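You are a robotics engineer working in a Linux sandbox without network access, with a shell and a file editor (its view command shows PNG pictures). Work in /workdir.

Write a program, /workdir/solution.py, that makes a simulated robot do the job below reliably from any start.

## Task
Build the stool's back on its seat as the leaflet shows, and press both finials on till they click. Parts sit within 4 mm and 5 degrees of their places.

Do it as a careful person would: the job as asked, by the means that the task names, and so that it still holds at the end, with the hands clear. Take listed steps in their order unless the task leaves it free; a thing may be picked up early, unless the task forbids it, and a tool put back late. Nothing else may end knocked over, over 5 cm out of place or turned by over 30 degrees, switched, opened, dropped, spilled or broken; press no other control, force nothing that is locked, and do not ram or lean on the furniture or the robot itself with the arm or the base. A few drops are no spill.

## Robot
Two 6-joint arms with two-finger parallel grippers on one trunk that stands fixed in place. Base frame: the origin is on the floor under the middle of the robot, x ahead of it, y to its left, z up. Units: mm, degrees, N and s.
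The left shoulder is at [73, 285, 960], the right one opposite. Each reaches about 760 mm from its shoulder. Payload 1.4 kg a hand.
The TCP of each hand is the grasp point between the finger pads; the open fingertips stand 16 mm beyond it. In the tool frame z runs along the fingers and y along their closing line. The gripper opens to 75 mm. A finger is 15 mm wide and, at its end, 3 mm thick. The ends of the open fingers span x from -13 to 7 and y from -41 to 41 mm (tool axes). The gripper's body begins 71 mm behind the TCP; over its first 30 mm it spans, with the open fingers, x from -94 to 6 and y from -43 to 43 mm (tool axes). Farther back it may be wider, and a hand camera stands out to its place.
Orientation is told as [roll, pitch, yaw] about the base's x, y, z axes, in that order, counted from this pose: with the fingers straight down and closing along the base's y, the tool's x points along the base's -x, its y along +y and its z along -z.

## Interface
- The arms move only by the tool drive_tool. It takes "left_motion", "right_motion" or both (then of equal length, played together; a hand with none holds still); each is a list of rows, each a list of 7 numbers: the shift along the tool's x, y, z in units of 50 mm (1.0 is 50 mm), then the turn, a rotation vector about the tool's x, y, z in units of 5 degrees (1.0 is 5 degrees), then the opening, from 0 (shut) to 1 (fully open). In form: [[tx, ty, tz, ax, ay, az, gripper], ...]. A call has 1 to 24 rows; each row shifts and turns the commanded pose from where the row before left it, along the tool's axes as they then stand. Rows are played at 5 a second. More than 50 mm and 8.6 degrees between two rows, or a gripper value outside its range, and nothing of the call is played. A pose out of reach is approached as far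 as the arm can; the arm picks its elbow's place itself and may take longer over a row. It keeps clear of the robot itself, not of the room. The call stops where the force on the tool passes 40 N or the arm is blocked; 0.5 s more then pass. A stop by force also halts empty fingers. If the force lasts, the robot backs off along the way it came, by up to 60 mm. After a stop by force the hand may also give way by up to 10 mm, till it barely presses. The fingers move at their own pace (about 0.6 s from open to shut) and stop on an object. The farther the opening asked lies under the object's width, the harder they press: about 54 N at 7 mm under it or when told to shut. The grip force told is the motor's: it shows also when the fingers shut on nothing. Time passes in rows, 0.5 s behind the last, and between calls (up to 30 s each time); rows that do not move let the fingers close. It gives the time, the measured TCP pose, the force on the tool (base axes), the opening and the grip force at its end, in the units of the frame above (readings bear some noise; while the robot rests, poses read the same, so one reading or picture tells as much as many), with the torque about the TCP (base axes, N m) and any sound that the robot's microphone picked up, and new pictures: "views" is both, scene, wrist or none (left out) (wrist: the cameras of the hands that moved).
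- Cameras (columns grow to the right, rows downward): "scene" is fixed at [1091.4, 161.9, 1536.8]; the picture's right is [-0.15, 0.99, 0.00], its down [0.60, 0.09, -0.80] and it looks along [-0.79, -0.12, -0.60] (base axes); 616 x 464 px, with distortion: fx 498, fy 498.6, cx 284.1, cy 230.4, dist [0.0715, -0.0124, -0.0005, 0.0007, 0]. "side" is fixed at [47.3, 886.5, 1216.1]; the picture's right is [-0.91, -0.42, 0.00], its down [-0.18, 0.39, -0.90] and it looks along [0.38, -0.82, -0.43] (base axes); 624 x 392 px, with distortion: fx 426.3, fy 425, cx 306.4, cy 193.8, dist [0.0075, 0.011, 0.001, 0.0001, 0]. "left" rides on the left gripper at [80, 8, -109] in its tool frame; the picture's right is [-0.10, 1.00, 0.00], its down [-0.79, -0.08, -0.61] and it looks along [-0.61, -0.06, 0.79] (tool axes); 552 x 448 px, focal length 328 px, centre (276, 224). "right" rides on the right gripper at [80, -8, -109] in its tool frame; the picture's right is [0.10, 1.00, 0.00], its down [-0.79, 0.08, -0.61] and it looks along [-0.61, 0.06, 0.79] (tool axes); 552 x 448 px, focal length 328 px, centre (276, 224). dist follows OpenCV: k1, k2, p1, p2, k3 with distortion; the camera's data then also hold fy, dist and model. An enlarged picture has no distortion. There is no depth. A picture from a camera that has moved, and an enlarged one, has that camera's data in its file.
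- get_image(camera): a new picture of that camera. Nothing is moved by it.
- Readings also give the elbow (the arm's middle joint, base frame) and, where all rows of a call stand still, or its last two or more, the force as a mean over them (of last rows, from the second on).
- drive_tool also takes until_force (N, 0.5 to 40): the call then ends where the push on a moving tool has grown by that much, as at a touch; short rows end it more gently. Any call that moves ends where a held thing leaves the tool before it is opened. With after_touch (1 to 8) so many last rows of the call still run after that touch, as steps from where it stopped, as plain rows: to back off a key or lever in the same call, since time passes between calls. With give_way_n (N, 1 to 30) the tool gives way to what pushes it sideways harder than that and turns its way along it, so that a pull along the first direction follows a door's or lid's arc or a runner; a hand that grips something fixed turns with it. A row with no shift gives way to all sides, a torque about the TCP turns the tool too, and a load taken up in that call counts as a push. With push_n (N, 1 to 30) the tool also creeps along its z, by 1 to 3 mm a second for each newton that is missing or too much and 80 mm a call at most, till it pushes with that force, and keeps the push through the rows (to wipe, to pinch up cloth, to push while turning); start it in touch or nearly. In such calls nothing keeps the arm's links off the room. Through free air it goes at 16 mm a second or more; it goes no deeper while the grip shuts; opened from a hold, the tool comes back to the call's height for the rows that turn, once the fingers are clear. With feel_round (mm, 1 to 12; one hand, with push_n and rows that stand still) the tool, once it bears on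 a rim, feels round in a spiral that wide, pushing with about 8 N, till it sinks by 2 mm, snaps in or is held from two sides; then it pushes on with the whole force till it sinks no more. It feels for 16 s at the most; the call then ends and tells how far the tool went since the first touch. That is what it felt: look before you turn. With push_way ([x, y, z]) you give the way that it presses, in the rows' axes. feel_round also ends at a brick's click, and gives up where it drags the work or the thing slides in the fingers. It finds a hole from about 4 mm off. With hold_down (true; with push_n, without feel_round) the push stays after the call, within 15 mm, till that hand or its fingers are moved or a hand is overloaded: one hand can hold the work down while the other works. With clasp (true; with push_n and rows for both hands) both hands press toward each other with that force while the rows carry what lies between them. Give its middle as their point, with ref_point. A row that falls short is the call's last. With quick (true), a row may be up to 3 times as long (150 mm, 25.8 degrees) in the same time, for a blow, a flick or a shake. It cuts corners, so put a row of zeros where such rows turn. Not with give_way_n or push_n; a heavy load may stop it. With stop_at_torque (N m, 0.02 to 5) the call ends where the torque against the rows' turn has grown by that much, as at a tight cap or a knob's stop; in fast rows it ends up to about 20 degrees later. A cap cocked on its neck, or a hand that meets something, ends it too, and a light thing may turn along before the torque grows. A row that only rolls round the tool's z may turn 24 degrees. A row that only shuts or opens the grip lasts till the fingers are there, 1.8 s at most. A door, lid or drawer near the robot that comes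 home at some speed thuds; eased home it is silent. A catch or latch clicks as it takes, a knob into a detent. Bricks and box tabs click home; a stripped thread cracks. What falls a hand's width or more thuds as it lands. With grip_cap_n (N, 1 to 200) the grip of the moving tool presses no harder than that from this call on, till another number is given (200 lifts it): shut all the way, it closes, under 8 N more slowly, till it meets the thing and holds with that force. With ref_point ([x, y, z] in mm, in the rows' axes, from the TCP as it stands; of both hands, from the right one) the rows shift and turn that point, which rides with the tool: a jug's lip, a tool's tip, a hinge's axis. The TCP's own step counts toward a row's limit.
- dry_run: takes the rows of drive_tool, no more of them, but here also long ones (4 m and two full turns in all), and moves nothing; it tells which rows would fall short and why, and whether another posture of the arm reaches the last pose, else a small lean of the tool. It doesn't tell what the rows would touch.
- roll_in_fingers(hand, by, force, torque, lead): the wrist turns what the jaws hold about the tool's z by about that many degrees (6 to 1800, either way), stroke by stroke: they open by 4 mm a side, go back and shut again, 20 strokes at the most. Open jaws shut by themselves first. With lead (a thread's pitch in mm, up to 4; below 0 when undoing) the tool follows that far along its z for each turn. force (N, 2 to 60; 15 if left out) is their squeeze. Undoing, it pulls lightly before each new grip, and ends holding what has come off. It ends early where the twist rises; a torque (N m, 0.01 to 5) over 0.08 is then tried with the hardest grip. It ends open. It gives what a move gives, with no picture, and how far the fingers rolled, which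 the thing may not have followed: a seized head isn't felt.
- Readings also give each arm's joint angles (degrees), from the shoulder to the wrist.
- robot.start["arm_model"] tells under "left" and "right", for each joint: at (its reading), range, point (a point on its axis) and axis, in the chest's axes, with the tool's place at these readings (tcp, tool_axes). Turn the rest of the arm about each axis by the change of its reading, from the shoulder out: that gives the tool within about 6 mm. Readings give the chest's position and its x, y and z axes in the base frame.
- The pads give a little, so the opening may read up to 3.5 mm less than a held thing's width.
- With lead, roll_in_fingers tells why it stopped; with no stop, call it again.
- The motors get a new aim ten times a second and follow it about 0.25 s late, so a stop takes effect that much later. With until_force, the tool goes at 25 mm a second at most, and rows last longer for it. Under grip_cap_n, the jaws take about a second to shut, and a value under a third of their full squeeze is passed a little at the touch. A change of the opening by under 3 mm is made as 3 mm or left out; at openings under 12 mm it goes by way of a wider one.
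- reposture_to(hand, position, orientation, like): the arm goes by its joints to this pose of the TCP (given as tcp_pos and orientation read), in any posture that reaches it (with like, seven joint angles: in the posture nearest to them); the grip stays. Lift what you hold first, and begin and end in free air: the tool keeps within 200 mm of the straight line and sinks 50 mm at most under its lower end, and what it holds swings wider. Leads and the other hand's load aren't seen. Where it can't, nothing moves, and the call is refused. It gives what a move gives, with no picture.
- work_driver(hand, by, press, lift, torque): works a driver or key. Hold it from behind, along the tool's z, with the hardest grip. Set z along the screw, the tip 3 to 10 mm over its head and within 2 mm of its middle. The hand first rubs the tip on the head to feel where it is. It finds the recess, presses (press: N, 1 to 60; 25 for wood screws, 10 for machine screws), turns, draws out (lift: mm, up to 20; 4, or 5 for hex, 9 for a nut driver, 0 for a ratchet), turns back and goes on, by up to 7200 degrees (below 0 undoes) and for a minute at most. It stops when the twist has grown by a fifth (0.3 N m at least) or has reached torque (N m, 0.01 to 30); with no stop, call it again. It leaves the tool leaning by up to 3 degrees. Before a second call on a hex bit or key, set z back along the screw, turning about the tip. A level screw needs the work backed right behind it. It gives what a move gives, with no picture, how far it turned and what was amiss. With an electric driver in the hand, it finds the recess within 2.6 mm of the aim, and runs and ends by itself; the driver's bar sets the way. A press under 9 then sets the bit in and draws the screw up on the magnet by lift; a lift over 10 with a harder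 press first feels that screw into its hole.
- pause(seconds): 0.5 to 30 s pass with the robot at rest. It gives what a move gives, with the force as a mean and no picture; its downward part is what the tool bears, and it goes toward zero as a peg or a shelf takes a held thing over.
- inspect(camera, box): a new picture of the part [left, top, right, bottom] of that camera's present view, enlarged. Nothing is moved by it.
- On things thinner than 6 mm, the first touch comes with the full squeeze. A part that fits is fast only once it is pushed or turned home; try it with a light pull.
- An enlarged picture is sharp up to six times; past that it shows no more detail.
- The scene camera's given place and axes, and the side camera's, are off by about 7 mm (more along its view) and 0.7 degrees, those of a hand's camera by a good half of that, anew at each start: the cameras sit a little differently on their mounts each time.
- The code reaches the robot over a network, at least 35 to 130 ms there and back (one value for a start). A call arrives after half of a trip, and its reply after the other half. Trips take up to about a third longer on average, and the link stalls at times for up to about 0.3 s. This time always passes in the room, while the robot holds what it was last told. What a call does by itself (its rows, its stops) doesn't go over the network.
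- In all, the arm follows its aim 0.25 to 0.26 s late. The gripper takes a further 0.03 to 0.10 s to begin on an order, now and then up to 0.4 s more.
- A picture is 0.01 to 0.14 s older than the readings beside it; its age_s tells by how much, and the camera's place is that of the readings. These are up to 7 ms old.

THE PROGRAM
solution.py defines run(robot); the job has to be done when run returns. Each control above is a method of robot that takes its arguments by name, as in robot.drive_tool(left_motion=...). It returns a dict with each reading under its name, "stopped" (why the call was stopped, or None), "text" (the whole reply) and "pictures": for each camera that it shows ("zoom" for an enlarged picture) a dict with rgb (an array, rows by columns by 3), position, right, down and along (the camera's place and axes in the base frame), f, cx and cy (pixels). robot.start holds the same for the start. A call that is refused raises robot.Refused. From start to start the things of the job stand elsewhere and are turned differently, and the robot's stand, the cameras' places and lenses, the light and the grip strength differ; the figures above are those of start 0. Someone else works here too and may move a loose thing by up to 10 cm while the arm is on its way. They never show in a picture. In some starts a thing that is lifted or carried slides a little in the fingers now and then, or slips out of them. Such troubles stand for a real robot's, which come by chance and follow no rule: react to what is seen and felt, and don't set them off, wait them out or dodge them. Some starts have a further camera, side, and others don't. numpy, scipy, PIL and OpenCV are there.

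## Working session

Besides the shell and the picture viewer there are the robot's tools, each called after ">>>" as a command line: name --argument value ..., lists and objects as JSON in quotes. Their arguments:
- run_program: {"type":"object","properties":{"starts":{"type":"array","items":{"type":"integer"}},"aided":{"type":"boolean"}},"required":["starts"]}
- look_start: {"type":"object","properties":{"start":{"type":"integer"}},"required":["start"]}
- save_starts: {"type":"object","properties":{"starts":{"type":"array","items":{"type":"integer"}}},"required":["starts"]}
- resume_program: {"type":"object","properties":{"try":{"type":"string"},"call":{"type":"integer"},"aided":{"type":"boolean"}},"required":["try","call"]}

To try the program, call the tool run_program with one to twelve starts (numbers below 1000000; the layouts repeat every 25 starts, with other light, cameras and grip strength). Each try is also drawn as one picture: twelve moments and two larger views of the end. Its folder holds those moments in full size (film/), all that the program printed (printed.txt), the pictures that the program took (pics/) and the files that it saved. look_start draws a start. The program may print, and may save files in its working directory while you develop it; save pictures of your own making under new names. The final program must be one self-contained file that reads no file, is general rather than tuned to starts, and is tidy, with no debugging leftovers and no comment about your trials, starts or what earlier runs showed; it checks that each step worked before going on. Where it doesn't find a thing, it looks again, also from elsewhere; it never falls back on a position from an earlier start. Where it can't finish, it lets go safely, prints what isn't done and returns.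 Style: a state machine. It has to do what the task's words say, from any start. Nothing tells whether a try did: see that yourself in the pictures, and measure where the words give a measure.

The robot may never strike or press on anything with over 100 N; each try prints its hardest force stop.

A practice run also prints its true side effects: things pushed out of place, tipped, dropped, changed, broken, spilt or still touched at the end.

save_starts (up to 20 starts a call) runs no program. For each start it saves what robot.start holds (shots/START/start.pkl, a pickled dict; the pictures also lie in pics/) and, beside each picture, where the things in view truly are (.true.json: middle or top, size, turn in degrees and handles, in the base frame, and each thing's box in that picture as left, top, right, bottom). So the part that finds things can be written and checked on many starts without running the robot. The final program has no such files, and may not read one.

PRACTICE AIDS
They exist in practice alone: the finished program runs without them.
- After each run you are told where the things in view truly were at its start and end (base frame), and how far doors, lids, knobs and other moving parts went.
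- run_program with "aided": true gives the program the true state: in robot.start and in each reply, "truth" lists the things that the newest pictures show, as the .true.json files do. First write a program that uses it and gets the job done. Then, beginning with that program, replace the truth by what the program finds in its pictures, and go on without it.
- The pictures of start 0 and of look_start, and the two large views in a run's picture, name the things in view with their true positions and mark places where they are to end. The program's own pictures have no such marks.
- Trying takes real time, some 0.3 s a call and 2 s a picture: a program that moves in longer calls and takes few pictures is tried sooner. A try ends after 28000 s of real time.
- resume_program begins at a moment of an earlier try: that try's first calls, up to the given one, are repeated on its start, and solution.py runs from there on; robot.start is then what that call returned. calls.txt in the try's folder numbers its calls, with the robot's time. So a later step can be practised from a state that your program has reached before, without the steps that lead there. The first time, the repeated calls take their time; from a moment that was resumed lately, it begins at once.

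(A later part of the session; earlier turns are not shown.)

View /workdir/tmp/a.png

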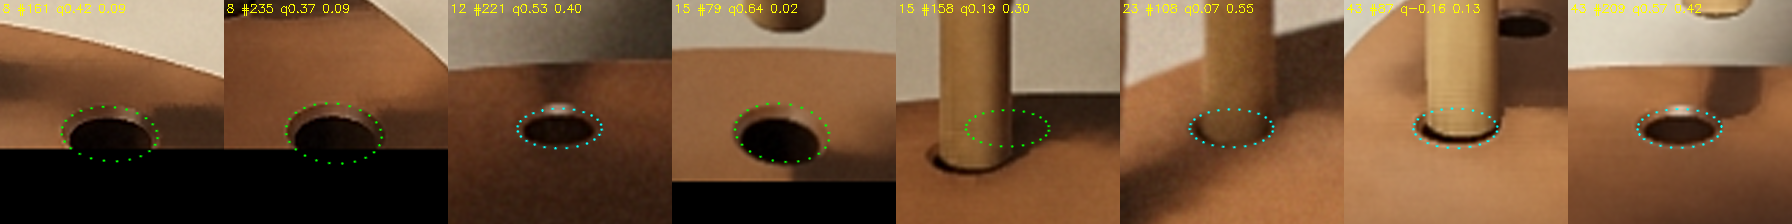

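```bash
cd /workdir; wc -l src/*.py; cat src/a_arm.py
```

```text
   552 src/a_arm.py
   228 src/b_see.py
   384 src/c_parts.py
   161 src/d_bench.py
   126 src/dbg.py
   146 src/e_plan.py
   424 src/f_job.py
  2021 total
"""Builds the stool's back: six spindles, two posts, the rail and two finials.

Places are in the seat's frame (mm, degrees): the origin is the middle of the arc of holes, on the
seat's top, and x points to the arc's crown. The holes also serve as the pattern on which each arm
learns how far its readings are off. Parts are found by fitting their outlines to the pictures of
the two hand cameras.
"""

from collections import Counter
from contextlib import suppress
from functools import lru_cache
from itertools import product

import cv2
import numpy as np
from scipy.spatial.distance import cdist
from scipy.spatial.transform import Rotation


class Trouble(Exception):
    """A step did not work; the state machine decides what follows."""


# ---------------------------------------------------------------------------------------- geometry

UP = np.array([0.0, 0.0, 1.0])
CHANCE = np.random.default_rng(1)


def norm(vectors):
    return np.linalg.norm(vectors, axis=-1)


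def unit(vectors):
    return vectors / (norm(vectors)[..., None] + 1e-12)


def heading(degrees):
    angle = np.radians(degrees)
    return np.stack([np.cos(angle), np.sin(angle), 0 * angle], -1)


def bearing(vectors):
    return np.degrees(np.arctan2(vectors[..., 1], vectors[..., 0]))


def wrap(degrees):
    return (degrees + 180) % 360 - 180


def frame(origin=(0, 0, 0), turn=(0, 0, 0), axes=None):
    """4 x 4 poses from origins and either rotation vectors or axes (columns)."""
    if axes is None:
        turn = np.asarray(turn, float)
        axes = Rotation.from_rotvec(np.radians(turn.reshape(-1, 3))).as_matrix().reshape(turn.shape + (3,))
    origin = np.asarray(origin, float)
    pose = np.zeros(np.broadcast_shapes(origin.shape[:-1], axes.shape[:-2]) + (4, 4))
    pose[..., :3, :3], pose[..., :3, 3], pose[..., 3, 3] = axes, origin, 1
    return pose


def place(pose):
    return pose[..., :3, 3]


def turn_of(pose):
    return Rotation.from_matrix(pose[..., :3, :3]).as_rotvec(degrees=True)


def inverse(pose):
    return np.linalg.inv(pose)


def apply(pose, points):
    return points @ np.swapaxes(pose[..., :3, :3], -1, -2) + place(pose)[..., None, :]


def at(pose, point):
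    return pose[..., :3, :3] @ np.asarray(point, float) + place(pose)


def lean(pose):
    return np.degrees(np.arccos(np.clip(pose[..., 2, 2], -1, 1)))


def spun(yaw):
    return frame(turn=np.multiply.outer(yaw, UP))


def hand_pose(point, yaw, tilt):
    """The fingers point down, raised by tilt toward the heading yaw."""
    return frame(point) @ spun(yaw) @ frame(turn=np.multiply.outer(180 - np.asarray(tilt), [0, 1, 0]))


def moved_balls(pose, balls):
    """Balls are rows of x, y, z and radius."""
    centres = apply(pose, balls[:, :3])
    return np.concatenate([centres, np.broadcast_to(balls[:, 3:], centres.shape[:-1] + (1,))], -1)


# -------------------------------------------------------------------------------------------- arms

JOINT_LOW = np.array([-148.0, -88, 17, -88, 2, -118])
JOINT_HIGH = np.array([173.0, 118, 175, 88, 178, 118])
FRICTION = np.array([0.22, 1.25, 0.65, 0.75, 0.55, 0.55])  # how far a sliding joint trails its aim
LEAST_SLIDE = np.array([0.55, 0.8, 0.8, 0.8, 0.9, 0.9])   # a way that surely takes up a joint's play
STIFFNESS = np.array([24.0, 24, 24, 3, 3, 3])              # N mm for a degree, a degree
FULL_OPENING = 75.0
BACK_OFF = 50.0                                            # how far from a grasp the hand takes its last look
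TABLE = -28.0
FINGERTIP = np.array([6.0, 0.0, 15.5])                    # the corner that the hand's camera sees
SHOULDERS = {"left": np.array([60.0, 300, 960]), "right": np.array([60.0, -300, 960])}
PLINTH = np.array([[-200.0, -500, 812], [168, 500, 915]])  # the slab that both arms stand on
FIRST_LOOK = np.array([430.0, 50, 770])                   # the middle of the bench, in the base frame

# An arm's errors: joint zeros, its place, the camera's shift and turn, sag and play of the joints.
ZERO, SHIFT, LENS_SHIFT, LENS_TURN, SAG, PLAY = (slice(*ends) for ends in
                                                 [(0, 6), (6, 9), (9, 12), (12, 15), (15, 18), (18, 24)])
ERROR_SPREAD = np.r_[[2.0] * 6, [18.0] * 3, [4.0] * 3, [0.45] * 3, 0.6, 0.6, 0.3, [0.08] * 6]
VIEW_SPREAD = np.r_[[0.08] * 6, [0.4] * 3, np.zeros(15)]  # what changes from picture to picture
USUAL_PLAY = -np.array([0.1, 0.05, 0.0, 0.05, 0.1, 0.1])

FINGER_SHAPE = np.array([  # x, z and thickness, in the tool's frame
    [3, 13, 4], [-3, 13, 4], [-9, 7, 4], [3, 2, 5], [-15, -3, 5], [2, -12, 7], [-10, -15, 7], [-24, -17, 7],
    [0, -28, 12], [-18, -32, 12], [-35, -32, 11], [-2, -45, 17], [-25, -50, 17], [-50, -50, 15],
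    [-4, -61, 21], [-30, -62, 21], [-55, -62, 21], [-78, -63, 18]], float)
PALM_BALLS = np.array([[x, y, -87, 18] for x in (-78, -44, -10) for y in (-30, 0, 30)]
                      + [[-44, 0, -125, 32], [-44, 0, -160, 36]], float)
HAND = 2 * len(FINGER_SHAPE) + len(PALM_BALLS)  # the number of its balls without the camera
LINK_RADII = np.array([45.0, 45, 45, 42, 42, 42, 45, 36, 38])


def hand_balls(opening, lens=(80, 0, -109)):
    """The hand and its camera as balls in the tool's frame; the two fingers come first, row by row."""
    x, z, thickness = np.repeat(FINGER_SHAPE, 2, 0).T
    y = (opening + thickness) / 2 * np.tile([1, -1], len(FINGER_SHAPE))
    camera = np.add(lens, [3, 0, -4])
    stalk = [np.r_[camera + share * (np.array([-14, 0, -140]) - camera), 7] for share in (0.3, 0.55)]
    return np.vstack([np.c_[x, y, z, thickness / 2], PALM_BALLS, np.r_[camera, 17], *stalk])


def chain(side, joints):
    """The tool's pose and points along the arm, measured from the arm's foot."""
    q = np.moveaxis(np.radians(joints), -1, 0)[..., None]
    out = heading(joints[..., 0] * side)
    across = np.cross(UP, out)

    def pitched(angle):
        return np.sin(angle) * out + np.cos(angle) * UP

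    shoulder, forearm = 20 * out, pitched(q[1] + q[2])
    elbow = shoulder + 264 * pitched(q[1])
    wrist = elbow + 245 * forearm + 60 * pitched(q[1] + q[2] - np.pi / 2)
    pitch = q[1] + q[2] + q[3]
    under = pitched(pitch + np.pi / 2)
    z = np.sin(q[4]) * pitched(pitch) + side * np.cos(q[4]) * across
    x = np.cos(q[5]) * under + side * np.sin(q[5]) * np.cross(z, under)
    knuckle = wrist + 74 * pitched(pitch)
    links = [(shoulder + 2 * elbow) / 3, elbow, *(wrist - way * forearm for way in (190, 142, 95, 47, 0)),
             knuckle - 45 * under, knuckle - 72 * under]
    return frame(knuckle + 166.3 * z + 44 * x, axes=np.stack([x, np.cross(z, x), z], -1)), links


def unchain(side, pose):
    """Joint angles for poses measured from the arm's foot; NaN where they are out of reach."""
    x, z = pose[..., :3, 0], pose[..., :3, 2]
    knuckle = place(pose) - 166.3 * z - 44 * x
    out = heading(bearing(knuckle))
    pitch = np.arctan2((z * out).sum(-1), z[..., 2]) % (2 * np.pi)
    reach = (knuckle * out).sum(-1) - 20 - 74 * np.sin(pitch)
    rise = knuckle[..., 2] - 74 * np.cos(pitch)
    forearm = np.hypot(245, 60)
    with np.errstate(invalid="ignore"):
        bend = np.arccos((reach ** 2 + rise ** 2 - 264 ** 2 - forearm ** 2) / (2 * 264 * forearm))
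    lift = np.arctan2(reach, rise) - np.arctan2(forearm * np.sin(bend), 264 + forearm * np.cos(bend))
    elbow = bend + np.arctan2(60, 245)
    under = np.cos(pitch)[..., None] * out - np.sin(pitch)[..., None] * UP
    swivel = np.arccos(np.clip(side * (z * np.cross(UP, out)).sum(-1), -1, 1))
    roll = np.arctan2((x * np.cross(z, under)).sum(-1), (x * under).sum(-1))
    swing = np.radians(bearing(out))
    return np.degrees(np.stack([swing * side, lift, elbow, pitch - lift - elbow, swivel, roll * side], -1))


def room(joints):
    """Degrees left to the nearest joint limit; negative where the pose is out of reach."""
    return np.nan_to_num(np.minimum(joints - JOINT_LOW, JOINT_HIGH - joints).min(-1), nan=-99)


def weight_on(joints):
    """The share of their greatest load that the three pitching joints bear."""
    levers = np.sin(np.radians(np.cumsum(joints[..., 1:4], -1)))
    return levers @ np.array([[0.46, 0, 0], [0.4, 0.75, 0], [0.14, 0.25, 1]])


def read_pose(reply, name):
    axes = Rotation.from_euler("xyz", reply[name + "_orientation"], degrees=True).as_matrix()
    return frame(reply[name + "_tcp_pos"], axes=axes * [-1, 1, -1])


def picture_pose(picture):
    axes = np.array([picture["right"], picture["down"], picture["along"]]).T
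    return frame(picture["position"], axes=Rotation.from_matrix(axes).as_matrix())


class Arm:
    """One arm: what it reads, how far that is off, and its motions, which are planned in joint angles."""

    def __init__(self, robot, name):
        self.robot, self.name = robot, name
        self.side = 1 if name == "right" else -1
        self.mount = inverse(read_pose(robot.start, name)) @ picture_pose(robot.start["pictures"][name])
        self.expected = np.zeros(len(ERROR_SPREAD))
        self.expected[SHIFT], self.expected[PLAY] = SHOULDERS[name] - FIRST_LOOK, USUAL_PLAY
        self.spread = ERROR_SPREAD.copy()
        self.error, self.doubt = self.expected.copy(), np.diag(self.spread ** 2)
        self.sightings, self.white, self.learnt = [], np.ones(3), False
        self.play, self.bias = np.zeros(6), np.zeros(6)
        self.load, self.weight = np.zeros((0, 4)), 0.0  # what the hand holds, as balls, and in newtons
        self.ahead = np.zeros((0, 6))                   # postures soon to be taken
        self.joints, self.heard, self.touching = None, "", False
        self.shunned = []                               # poses at which a grasp has failed
        self.read(robot.start)
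        self.aim, self.opening = self.joints, min(self.width, FULL_OPENING)

    def read(self, reply):
        joints = self.joints_at(read_pose(reply, self.name))
        if np.isnan(joints).any():
            joints = np.delete(np.array(reply[self.name + "_joint angles"], float), 2)
        if self.joints is not None:
            self.play = np.clip(self.play + (joints - self.joints) / 0.15, -1, 1)
        self.joints, self.width, self.reply = joints, reply[self.name + "_width"], reply
        self.heard += str(reply.get("heard") or "")

    def joints_at(self, reading):
        return unchain(self.side, frame(-SHOULDERS[self.name]) @ reading)

    def true_joints(self, joints, play, error):
        sag = np.insert(weight_on(joints) * error[..., SAG], [0, 3, 3], 0, -1)
        return joints + error[..., ZERO] + sag + play * error[..., PLAY]

    def pose_at(self, joints, play=0, error=None):
        """The tool's true pose at these readings."""
        error = self.error if error is None else error
        return frame(error[..., SHIFT]) @ chain(self.side, self.true_joints(joints, play, error))[0]

    def lens(self, error=None):
        """The camera's true pose on the tool."""
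        error = self.error if error is None else error
        return frame(turn=error[..., LENS_TURN]) @ frame(error[..., LENS_SHIFT]) @ self.mount

    @property
    def pose(self):
        return self.pose_at(self.joints, self.play)

    @property
    def foot(self):
        return self.error[SHIFT]

    @property
    def gape(self):
        return max(self.opening, self.width)

    @property
    def empty(self):
        return self.width < 5

    def solve(self, pose):
        """The readings at which the tool truly has this pose."""
        true = unchain(self.side, frame(-self.foot) @ pose)
        first = true - self.error[ZERO]
        return first + true - self.true_joints(first, 0, self.error)

    def line(self, start, end, step=8.0):
        """Joint angles along a straight way between two poses."""
        turn = turn_of(end @ inverse(start))
        count = int(max(norm(place(end) - place(start)) / step, norm(turn) / 3)) + 2
        shares = np.linspace(0, 1, count)[:, None]
        axes = frame(turn=shares * turn)[:, :3, :3] @ start[:3, :3]
        return self.solve(frame(place(start) + shares * (place(end) - place(start)), axes=axes))

    def balls(self, joints, opening=None, laden=True):
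        """The hand (fingers first), what it holds and the arm, as balls."""
        hand = hand_balls(self.gape if opening is None else opening, place(self.lens()))
        hand = np.vstack([hand, self.load]) if laden else hand
        pose, links = chain(self.side, self.true_joints(joints, 0, self.error))
        links = np.insert(np.stack(links, -2), 3, LINK_RADII, -1)
        return np.concatenate([moved_balls(pose, hand), links], -2) + np.r_[self.foot, 0]

    def screen(self):
        """The hand as balls that cover all it hides from a camera."""
        balls = self.balls(self.joints, laden=False)
        balls[:2 * len(FINGER_SHAPE), 3] += 4
        return balls

    def play_rows(self, aims, **options):
        """Sends joint aims, one a row, as the tool's own steps."""
        aims = np.clip(aims, JOINT_LOW + 0.5, JOINT_HIGH - 0.5)
        for first in range(0, len(aims), 24):
            way = np.vstack([self.aim, aims[first:first + 24]])
            if not self.drive(way, **options):
                return
            was_touching, self.touching = self.touching, "leant on" in self.reply["text"]
            if self.touching and not was_touching:
                self.drive(way[::-1])
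                raise Trouble(f"the {self.name} arm has touched something")

    def drive(self, way, **options):
        """One call, from the present aim through further ones; False if it falls short."""
        poses = chain(self.side, way)[0]
        steps = inverse(poses[:-1]) @ poses[1:]
        rows = np.c_[place(steps) / 50, turn_of(steps) / 5, np.full(len(steps), self.opening / FULL_OPENING)]
        self.read(self.robot.drive_tool(**{self.name + "_motion": rows.tolist()}, **options))
        self.aim = way[-1]
        if self.reply["stopped"]:
            self.aim = self.joints
            raise Trouble(f"the {self.name} arm was stopped: {self.reply['stopped']}")
        if "out of reach" in self.reply["text"]:
            self.stand()
            return False
        return True

    def stand(self):
        """Makes the measured pose the commanded one; after a row has fallen short, the latter is not known."""
        position, orientation, joints = (self.reply[f"{self.name}_{key}"] for key in ("tcp_pos", "orientation", "joint angles"))
        self.aim = self.joints
        self.read(self.robot.reposture_to(hand=self.name, position=position, orientation=orientation, like=joints))

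    def paced(self, waypoints, speed):
        """Rows that pass the waypoints at up to speed (mm a row), easing in and out."""
        dense = np.vstack([np.linspace(a, b, 12) for a, b in zip(waypoints[:-1], waypoints[1:])])
        poses = chain(self.side, dense)[0]
        steps = inverse(poses[:-1]) @ poses[1:]
        way = np.r_[0, np.cumsum(np.maximum(norm(place(steps)), 5.5 * norm(turn_of(steps))) + 1e-6)]
        count = int(way[-1] / speed) + 3
        paces = np.minimum(1, np.minimum(np.arange(count) + 1, count - np.arange(count)) / 3)
        marks = np.cumsum(paces) / paces.sum() * way[-1]
        return np.stack([np.interp(marks, way, column) for column in dense.T], -1)

    def drag(self, way):
        """How far the joints' aims must lie beyond their angles while they go this way."""
        return self.bias + self.bend(self.joints, -self.weight) + FRICTION * np.clip(way / 0.4, -1, 1)

    def sweep(self, waypoints, speed=38):
        """A quick move through free air."""
        ways, self.bias = np.diff(np.vstack([self.joints, waypoints]), axis=0), 0.5 * self.bias
        rows = self.paced(np.vstack([self.aim, waypoints + 0.4 * self.drag(0 * ways) + 0.6 * self.drag(ways)]), speed)
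        self.play_rows(rows)
        self.read(self.robot.pause(seconds=1.0))
        if abs(self.joints - waypoints[-1]).max() > 6:
            self.stand()
            raise Trouble(f"the {self.name} arm has not arrived")

    def glide(self, path, speed=10, **options):
        """A slow move that keeps close to its path, because the joints' friction is allowed for."""
        if room(path).min() < 1:
            raise Trouble(f"the {self.name} arm cannot reach along the way")
        rows = self.paced(path, speed)
        ahead = np.vstack([rows[1:], rows[-1:]]) - np.vstack([path[:1], rows[:-1]])
        aims = rows + self.drag(ahead * len(rows) * 0.5)
        self.play_rows(np.vstack([self.paced(np.array([self.aim, aims[0]]), 30), aims[1:], aims[-1], aims[-1]]), **options)

    def glide_to(self, pose, speed=10, **options):
        self.glide(self.line(self.pose_at(self.joints), pose), speed, **options)

    def approach(self, pose, back, tolerance, points=((0, 0, 0),), slack=0.0):
        """Comes to a pose from the offset back with all joints sliding; again till the tool's points are in line.

        slack is the share of a miss along that way which does not count.
        """
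        goal, start, points = self.solve(pose), self.solve(frame(back) @ pose), np.array(points, float)
        if min(room(goal), room(start)) < 1:
            raise Trouble(f"the {self.name} arm cannot reach the place")
        way = np.where(goal - start > -0.3, 1, -1) * np.maximum(abs(goal - start), LEAST_SLIDE)
        scale = max(1, 0.55 / np.sin(np.radians(goal[2] - 14) / 2))  # a stretched arm needs wider corrections
        for _ in range(3):
            run_up = goal - way + self.drag(-way)
            slide = np.linspace(goal - way, goal, 7) + self.drag(way)
            self.play_rows(np.vstack([self.paced(np.array([self.aim, run_up]), 20), run_up, slide, slide[[-1, -1]]]))
            self.bias = np.clip(self.bias + np.clip(0.5 * (goal - self.joints), -0.6 * scale, 0.6 * scale), -2 * scale, 2 * scale)
            misses = apply(self.pose_at(self.joints), points) - apply(pose, points)
            if norm(misses - slack * np.outer(misses @ unit(back), unit(back))).max() < tolerance:
                break

    def shift(self, way, speed=10):
        self.glide_to(frame(way) @ self.pose_at(self.joints), speed)

    def leave(self, ways, speed):
        """Moves straight by the first of these ways that is within reach."""
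        pose = self.pose_at(self.joints)
        paths = [self.line(pose, frame(way) @ pose) for way in ways]
        self.glide(next((path for path in paths if room(path).min() >= 1), paths[0]), speed)

    def rise(self, height):
        self.leave([height * UP, 0.6 * height * UP, 0.3 * height * UP], 7)

    def back_off(self):
        self.leave([-BACK_OFF * self.pose[:3, 2], -0.6 * BACK_OFF * self.pose[:3, 2], BACK_OFF * UP], 12)

    def bend(self, joints, force):
        """How far the joints' aims must lie beyond these angles for the hand to push straight down with force."""
        heights = place(self.pose_at(joints + np.vstack([np.zeros(6), 0.1 * np.eye(6)])))[:, 2]
        return -force * (heights[1:] - heights[0]) / 0.1 / STIFFNESS

    def sink(self, pose, force, **options):
        """Lowers the hand to a pose against a drag that grows to force; unforeseen, that would bend it off its line."""
        path = self.line(self.pose_at(self.joints), pose, 3)
        self.glide(path + np.outer(np.linspace(-0.35, 1, len(path)).clip(0), self.bend(path[-1], force)), 5, **options)

    def lean_on(self, rest, force):
        """Pushes down with force on what the hand touches at the joint angles rest."""
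        bend = self.bend(rest, force)
        self.play_rows(self.paced(np.array([self.aim, rest + bend + self.drag(bend)]), 6))

    def grip(self, opening):
        self.opening = opening
        self.play_rows(np.tile(self.aim, (3, 1)), grip_cap_n=200)


# ------------------------------------------------------------------------------------ free space

def box(low, high, rounding=0.0):
    """An upright box between two corners, with rounded upright edges."""
    return np.array(low, np.float32), np.array(high, np.float32), rounding


def box_distance(points, boxes, reach=80.0):
    x, y, z = np.ascontiguousarray(points.reshape(-1, 3).T, np.float32)
    least = np.full(len(x), reach, np.float32)
    for low, high, rounding in boxes:
        near = np.flatnonzero((z < high[2] + reach) & (x > low[0] - reach) & (x < high[0] + reach)
                              & (y > low[1] - reach) & (y < high[1] + reach))
        along, across, rise = (np.maximum(low[k] - way[near], way[near] - high[k]) for k, way in enumerate((x, y, z)))
        least[near] = np.minimum(least[near], outside(outside(along + rounding, across + rounding) - rounding, rise))
    return least.reshape(points.shape[:-1])


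def outside(a, b):
    """The distance from a corner, given the distances from its two faces."""
    return np.sqrt(np.maximum(a, 0) ** 2 + np.maximum(b, 0) ** 2) + np.minimum(np.maximum(a, b), 0)


def ball_distance(points, groups, reach=80.0):
    flat = points.reshape(-1, 3)
    x, y, z = np.ascontiguousarray(flat.T, np.float32)
    least = np.full(len(flat), reach)
    for balls in groups:
        low, high = (balls[:, :3] - balls[:, 3:]).min(0) - reach, (balls[:, :3] + balls[:, 3:]).max(0) + reach
        near = np.flatnonzero((x > low[0]) & (x < high[0]) & (y > low[1]) & (y < high[1]) & (z > low[2]) & (z < high[2]))
        for some in np.array_split(near, len(near) // 30000 + 1):
            least[some] = np.minimum(least[some], (cdist(flat[some], balls[:, :3]) - balls[:, 3]).min(1))
    return least.reshape(points.shape[:-1])


class Space:
    """What stands in the arms' way, and ways round it."""

    MARGIN = 28.0

    def __init__(self, arms):
        self.arms, self.boxes, self.things = arms, {}, {}

    def supposing(self, things):
        """The same space with other things in it."""
        space = Space(self.arms)
        space.boxes, space.things = self.boxes, things
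        return space

    def ground(self, points):
        """The height of the top on which something would lie at each point."""
        heights = np.full(points.shape[:-1], -np.inf)
        for low, high, rounding in self.boxes.values():
            if high[2] <= 0:
                over = box_distance(points * [1, 1, 0] + high * UP, [(low, high, rounding)]) <= 0
                heights = np.where(over, np.maximum(heights, high[2]), heights)
        return heights

    def in_sight(self, eye, points, screens, ignore=()):
        """Whether nothing lies between the eye and each point; screens are further groups of balls."""
        ways = eye[..., None, :] - points
        marks = np.minimum(np.r_[2, 6, np.arange(11, 130, 5), np.arange(130, 400, 12)], norm(ways)[..., None] - 30)
        samples = points[..., None, :] + marks[..., None] * unit(ways)[..., None, :]
        boxes = [each for name, each in self.boxes.items() if not name.startswith("unseen")]
        things = [balls * [1, 1, 1, 0.8] for name, balls in self.things.items() if name not in ignore]
        return ((box_distance(samples, boxes, 1.0).min(-1) > -1)
                & (ball_distance(samples[..., 2:, :], screens + things, 1.0).min(-1) > 0))

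    def gap(self, balls, ignore=()):
        """For each set of balls that lies on a top, its distance from what stands beside it."""
        things = [thing for name, thing in self.things.items() if name not in ignore]
        boxes = [each for name, each in self.boxes.items() if name not in ("table", "unseen left", "unseen right")]
        to_boxes = box_distance(balls[..., :3], boxes)
        to_boxes[self.ground(balls[..., :3]) > TABLE] = np.inf
        return (np.minimum(to_boxes, ball_distance(balls[..., :3], things)) - balls[..., 3]).min(-1)

    def clearance(self, arm, joints, opening=None, ignore=(), laden=True):
        """For each set of joint angles, the gap between the arm and what is nearest."""
        balls = arm.balls(joints, opening, laden)
        plinth = box(*(arm.foot - SHOULDERS[arm.name] + PLINTH))
        column = box(arm.foot - [62, 62, 70], arm.foot + [62, 62, 70], 62)
        boxes = [plinth, column] + [each for name, each in self.boxes.items() if name not in ignore]
        groups = [other.balls(posture) + [0, 0, 0, 20] for other in self.arms
                  if other is not arm and other.name not in ignore for posture in (other.joints, *other.ahead)]
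        groups += [thing for name, thing in self.things.items() if name not in ignore]
        to_boxes = box_distance(balls[..., :3], boxes) - balls[..., 3]
        to_boxes[..., :10] *= 3  # the fingertips may come close to a top
        as_read = apply(frame(arm.foot) @ chain(arm.side, joints)[0] @ inverse(arm.pose_at(joints)), balls[..., :HAND, :3])
        as_read = box_distance(as_read, [plinth]) - balls[..., :HAND, 3] - 12  # the robot's own guard goes by its readings
        to_boxes[..., :HAND] = np.minimum(to_boxes[..., :HAND], as_read)
        return np.minimum(to_boxes, ball_distance(balls[..., :3], groups) - balls[..., 3]).min(-1)

    def route(self, arm, goal):
        """Waypoints to the goal: straight if that is clear, else the shortest clear detour."""
        ends = np.array([arm.joints, goal])
        poses, end_gaps = arm.pose_at(ends), self.clearance(arm, ends)

        def lack(vias):
            """The share of the wanted gap that is missing, row by row."""
            joints = arm.paced(np.vstack([ends[0], *vias, goal]), 22)
            from_ends = norm(place(arm.pose_at(joints))[:, None] - place(poses))
            need = np.minimum((end_gaps - 3 + 0.15 * from_ends).min(1), self.MARGIN)
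            return ((need - self.clearance(arm, joints)) / np.maximum(need, 9)).clip(0)

        def length(vias):
            return (norm(np.diff(np.vstack([ends[0], *vias, goal]), axis=0) * [8, 8, 6, 3, 3, 1.5])).sum()

        detours = [np.zeros((0, 6))]
        for scale in (20, 40, 70, 100, 140, 180, 230):
            for _ in range(20):
                shifts = scale * (CHANCE.normal(size=(2, 3)) * 0.35 + UP * CHANCE.uniform(0, 1.4, (2, 1)))
                shifts += unit(arm.foot - place(poses)) * scale * CHANCE.uniform(-0.3, 1.2, (2, 1))
                vias = arm.solve(frame(shifts) @ poses)
                vias = vias[(room(vias) > 4) & (CHANCE.random(2) < 0.85)]
                detours += [vias] if len(vias) else []

        def trials():
            """Ever longer detours, then small changes to the best one."""
            yield from sorted(detours, key=length)
            for _ in range(300):
                way, leg = np.vstack([ends[0], best, goal]), CHANCE.integers(len(best) + 1)
                vias = np.insert(best, leg, way[leg:leg + 2].mean(0), 0) if len(best) < 4 else best.copy()
                vias[min(leg, len(vias) - 1)] += CHANCE.normal(size=6) * CHANCE.uniform(1, 14)
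                if least.max() > 0.2 and room(vias).min() > 4:
                    yield vias

        best, least = None, np.array([np.inf])
        for vias in trials():
            best, least = min((best, least), (vias, lack(vias)), key=lambda pair: norm(pair[1]))
            if not least.any():
                break
        if least.max() > 0.4:
            raise Trouble(f"the {arm.name} arm finds no clear way")
        return np.vstack([best, goal])
```

```bash
cd /workdir; cat src/b_see.py
```

```text
# ---------------------------------------------------------------------------------------- pictures

HOLE_ANGLES = (np.arange(8) - 3.5) * 19.571
HOLES = 132.0 * heading(HOLE_ANGLES)
HOLE_RADII = np.array([9.0] + [6.3] * 6 + [9.0])
HOLE_SHADOWS = HOLES - 0.6 * UP   # the dark disc of a hole lies a little under its rim
FOCAL, PICTURE = 328.5, np.array([552, 448])
HUES = {"pale": (32, 62, 80, 88), "glossy": (32, 62, 95, 110),  # hues at which a tint's likeness rises and fades
        "brown": (22, 31, 52, 64), "red": (-20, -10, 25, 32)}


def eye_pose(eye, target, roll, above):
    """A hand camera's pose that shows the target in the part of the picture that the fingers leave free."""
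    along = unit(target - eye)
    right = unit(np.cross(UP, along))
    axes = np.stack([right, np.cross(along, right), along], -1)
    return frame(eye, axes=axes) @ spun(roll) @ frame(turn=np.multiply.outer(above, [-1, 0, 0]))


def rays(camera, points):
    """Where points lie in a camera's view, as tangents."""
    local = (points - place(camera)[..., None, :]) @ camera[..., :3, :3]
    return local[..., :2] / np.maximum(local[..., 2:], 1.0)


def hue_and_strength(rgb):
    logs = np.log(rgb + 4)
    a, b = logs[..., 0] - logs[..., 1], logs[..., 1] - logs[..., 2]
    return np.degrees(np.arctan2(b, a)), np.hypot(a, b)


class View:
    """A picture of a hand camera, with the readings at which it was taken."""

    def __init__(self, arm, picture, space, ignore=()):
        self.arm, self.play, self.space, self.ignore = arm, arm.play, space, ignore
        self.screens = [each.screen() for each in space.arms]
        self.joints = arm.joints_at(picture_pose(picture) @ inverse(arm.mount))
        if np.isnan(self.joints).any():
            self.joints = arm.joints
        self.rgb = np.asarray(picture["rgb"])
        self.focal, self.centre = picture["f"], np.array([picture["cx"], picture["cy"]]) - 0.5
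        self.jitter, self.correction = np.zeros(len(ERROR_SPREAD)), np.eye(4)

    @property
    def camera(self):
        tool = self.arm.pose_at(self.joints, self.play, self.arm.error + self.jitter)
        return self.correction @ tool @ self.arm.lens()

    def pixels(self, points):
        return rays(self.camera, points) * self.focal + self.centre

    def frames(self, points):
        pixels = self.pixels(points)
        return ((pixels > 2) & (pixels < np.subtract(self.rgb.shape[1::-1], 3))).all(-1)

    def shows(self, points):
        return self.frames(points) & self.space.in_sight(place(self.camera), points, self.screens, self.ignore)

    def sample(self, image, pixels):
        count = pixels.size // 2
        grid = np.zeros((count // 512 + 1, 512, 2), np.float32)
        grid.reshape(-1, 2)[:count] = pixels.reshape(-1, 2)
        values = cv2.remap(image, grid, None, cv2.INTER_LINEAR, borderMode=cv2.BORDER_CONSTANT)
        return values.reshape((-1,) + image.shape[2:])[:count].reshape(pixels.shape[:-1] + image.shape[2:])

    @lru_cache(maxsize=4)
    def layer(self, tint):
        """The picture's colours, and as a fourth channel how well they fit wood or paint of this tint."""
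        rgb = cv2.GaussianBlur(self.rgb.astype(np.float32), (0, 0), 0.7) / self.arm.white.astype(np.float32)
        hues, strength = hue_and_strength(rgb)
        hues = np.where(self.rgb[..., 0] > 248, np.minimum(hues, 72), hues)
        if tint == "glossy":  # the camera washes out what is bright
            strength *= np.interp(rgb[..., 0], [130, 200], [1, 2.5])
        likeness = np.interp(hues, HUES[tint], [0, 1, 1, 0]) * np.interp(strength, [0.17, 0.28], [0, 1])
        likeness *= np.interp(rgb[..., 0] - rgb[..., 2], [8, 18], [0, 1])
        if tint == "glossy":
            likeness = np.maximum(likeness, np.interp(rgb[..., 1], [185, 205], [0, 1]))
        return np.dstack([rgb, likeness]).astype(np.float32)

    def plan(self, image, low, high, height, step):
        """A level plane as the picture shows it, and the points of that plane."""
        x, y = np.meshgrid(np.arange(low[0], high[0], step), np.arange(low[1], high[1], step), indexing="ij")
        points = np.stack([x, y, np.full(x.shape, height)], -1)
        return self.sample(image, self.pixels(points)), points

    def dark_discs(self, low, high, step=0.5):
        """Points of the seat's plane at which a round hole shows."""
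        red = self.rgb[..., 0].astype(np.float32)
        red = cv2.GaussianBlur(red, (0, 0), 0.5 * max(1, self.focal / FOCAL))
        plan, points = self.plan(red + 1, low, high, HOLE_SHADOWS[0, 2], step)
        found = []
        for radius in np.unique(HOLE_RADII):
            half = int((radius + 3.5) / step)
            distance = np.hypot(*np.mgrid[-half:half + 1, -half:half + 1]) * step
            disc = np.clip((distance - radius) / 1.5 + 0.5, 0, 1).astype(np.float32)
            match = cv2.matchTemplate(plan, disc, cv2.TM_CCOEFF_NORMED)
            for i, j in np.argwhere((match > 0.8) & (match == cv2.dilate(match, np.ones((9, 9)))))[:200]:
                patch, peak = plan[i:i + 2 * half + 1, j:j + 2 * half + 1], match[i - 1:i + 2, j - 1:j + 2]
                rim = patch[disc == 1]
                if peak.size < 9 or patch.min() < 0.5 or patch[disc == 0].mean() > 0.62 * rim.mean() or rim.mean() < 25:
                    continue
                slope = np.array([peak[2, 1] - peak[0, 1], peak[1, 2] - peak[1, 0], 0]) / 2
                bend = 2 * peak[1, 1] - np.array([peak[2, 1] + peak[0, 1], peak[1, 2] + peak[1, 0], 0]) + 1e-6
                found.append((peak[1, 1], points[i + half, j + half] + step * slope / bend))
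        discs = []
        for _, point in sorted(found, key=lambda pair: -pair[0]):
            discs += [point] if all(norm(point - other) > 10 for other in discs) else []
        return np.array(discs).reshape(-1, 3)


# ------------------------------------------------------------------------------------- calibration

class Sighting:
    """The holes that one view showed; it outlives the picture."""

    def __init__(self, view):
        self.joints, self.play = view.joints, view.play
        self.holes, self.seen = np.arange(8), np.zeros((8, 2))
        self.noise = 0.25 / view.focal + 0.12 / norm(HOLES - place(view.camera))

    def linear(self, arm):
        """The holes' predicted rays, their slopes by the arm's errors, and their own scatter."""
        errors = arm.error + np.vstack([np.zeros(len(arm.error)), 0.01 * np.eye(len(arm.error))])
        cameras = arm.pose_at(self.joints, self.play, errors) @ arm.lens(errors)
        predicted = rays(cameras, HOLE_SHADOWS[self.holes]).reshape(len(errors), -1)
        slopes = (predicted[1:] - predicted[0]).T / 0.01
        scatter = slopes * VIEW_SPREAD ** 2 @ slopes.T + np.diag(np.repeat(self.noise[self.holes], 2) ** 2)
        return predicted[0], slopes, scatter


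def match_holes(predicted, covariance, seen):
    """Pairs holes with seen discs so that as many as possible agree with one another."""
    best = 0, {}
    for seed in [(hole, disc) for hole in range(len(predicted) // 2) for disc in range(len(seen))]:
        mean, spread, pairs, worth = predicted, covariance, {}, 0
        while len(pairs) < len(predicted) // 2:
            blocks = np.array([spread[k:k + 2, k:k + 2] for k in range(0, len(mean), 2)]) + 1e-12 * np.eye(2)
            misses = seen - mean.reshape(-1, 1, 2)
            costs = np.einsum("hdi,hij,hdj->hd", misses, np.linalg.inv(blocks), misses)
            costs[list(pairs)], costs[:, list(pairs.values())] = np.inf, np.inf
            doubt = costs + np.linalg.slogdet(blocks)[1][:, None]
            hole, disc = np.unravel_index(np.where(costs < 16, doubt, np.inf).argmin(), costs.shape) if pairs else seed
            if not costs[hole, disc] < 16:
                break
            gain = spread[:, 2 * hole:2 * hole + 2] @ np.linalg.inv(blocks[hole])
            mean, spread = mean + gain @ misses[hole, disc], spread - gain @ spread[2 * hole:2 * hole + 2]
            pairs[hole], worth = disc, worth + 17 - costs[hole, disc]
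        best = max(best, (worth, pairs), key=lambda pair: pair[0])
    return best[1]


def calibrate(arm, rounds=2):
    """Fits the arm's errors to all of its sightings."""
    for _ in range(rounds):
        knowledge, pull = np.diag(arm.spread ** -2.0), (arm.expected - arm.error) / arm.spread ** 2
        for sighting in arm.sightings:
            predicted, slopes, scatter = sighting.linear(arm)
            weighted = np.linalg.solve(scatter, slopes).T
            knowledge, pull = knowledge + weighted @ slopes, pull + weighted @ (sighting.seen.ravel() - predicted)
        arm.doubt = np.linalg.inv(knowledge)
        arm.error = arm.error + arm.doubt @ pull


def register(view, holes=range(8), least=2):
    """Ties a view to the open holes that it shows, and returns their numbers."""
    arm, sighting = view.arm, Sighting(view)
    reach = 25 if len(arm.sightings) > 2 else 90
    seen = rays(view.camera, view.dark_discs(HOLES.min(0) - reach, HOLES.max(0) + reach))
    sighting.holes = np.array(holes, int)
    if min(len(seen), len(sighting.holes)) < least:
        return []
    predicted, slopes, scatter = sighting.linear(arm)
    rough = 3 if arm.sightings else 30
    pairs = match_holes(predicted, 2 * slopes @ arm.doubt @ slopes.T + rough * scatter, seen)
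    if len(pairs) < least:
        return []
    sighting.holes, sighting.seen = sighting.holes[list(pairs)], seen[list(pairs.values())]
    arm.sightings.append(sighting)
    calibrate(arm, 1 if len(arm.sightings) > 5 else 3)
    predicted, slopes, scatter = sighting.linear(arm)
    view.jitter = VIEW_SPREAD ** 2 * (slopes.T @ np.linalg.solve(scatter, sighting.seen.ravel() - predicted))
    return list(sighting.holes)


def find_arc(view):
    """The shift and turn of the arc of holes in a view whose frame is still a guess, or None."""
    discs = view.dark_discs((-260, -380), (420, 380), step=1.0)
    best = 0, None
    for yaw in range(-40, 41, 4):
        pattern = apply(spun(yaw), HOLES)
        for shift in (discs[:, None] - pattern).reshape(-1, 3):
            misses = norm((pattern + shift)[:, None] - discs).min(1)
            best = max(best, (np.exp(-(misses / 20) ** 2).sum() - abs(yaw) / 60, frame(shift) @ spun(yaw)),
                       key=lambda pair: pair[0])
    return best[1] if best[0] > 5.5 else None


def find_fingertips(views):
    """The camera's shift on the tool, from views of the open fingertips in front of the seat; or None."""
    arm = views[0].arm
    warmth = np.max([view.rgb / arm.white @ [1, 0, -1] for view in views], 0).astype(np.float32)
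    warmth = cv2.GaussianBlur(warmth, (0, 0), 0.6)
    tips = FINGERTIP + np.outer([-1, 1], [0, arm.width / 2 + 1.5, 0])
    sights = []
    for left, top in (rays(arm.mount, tips) * FOCAL + views[0].centre - [28, 32]).astype(int):
        patch = cv2.resize(warmth[top:top + 64, left:left + 56], None, fx=4, fy=4, interpolation=cv2.INTER_CUBIC)
        dark = patch < (np.median(patch[:40]) + np.percentile(patch[150:], 12)) / 2
        count, labels = cv2.connectedComponents(dark.astype(np.uint8))
        finger = dark & (labels == np.bincount(labels[-1][dark[-1]], minlength=count).argmax())
        row = finger.any(1).argmax()
        if not 0 < row < 215 or not 11 < finger[row + 40].sum() / 4 < 21:
            return None
        pixel = [left + (np.nonzero(finger[row + 4:row + 16])[1].mean() + 0.5) / 4 - 0.5, top + row / 4 - 0.5]
        sights.append(arm.mount[:3, :3] @ np.r_[(pixel - views[0].centre) / FOCAL, 1])
    sights = np.array(sights)
    depths, misfit = np.linalg.lstsq(np.c_[-sights[0], sights[1]], tips[1] - tips[0], rcond=None)[:2]
    return (tips - sights * depths[:, None]).mean(0) - place(arm.mount) if misfit[0] < 6 else None


def table_white(views):
    """The colour of the grey table top beside the seat, scaled to a mean of one."""
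    ring = np.concatenate([radius * heading(np.arange(-100, 101, 3)) + TABLE * UP for radius in (195, 215, 235)])
    colours = np.vstack([view.sample(view.rgb, view.pixels(ring[None]))[0] for view in views]).astype(float)
    colours = colours[(colours.min(1) > 50) & (colours.max(1) < 250) & (hue_and_strength(colours)[1] < 0.38)]
    return np.median(colours / colours.mean(1, keepdims=True), 0) if len(colours) > 20 else np.ones(3)
```

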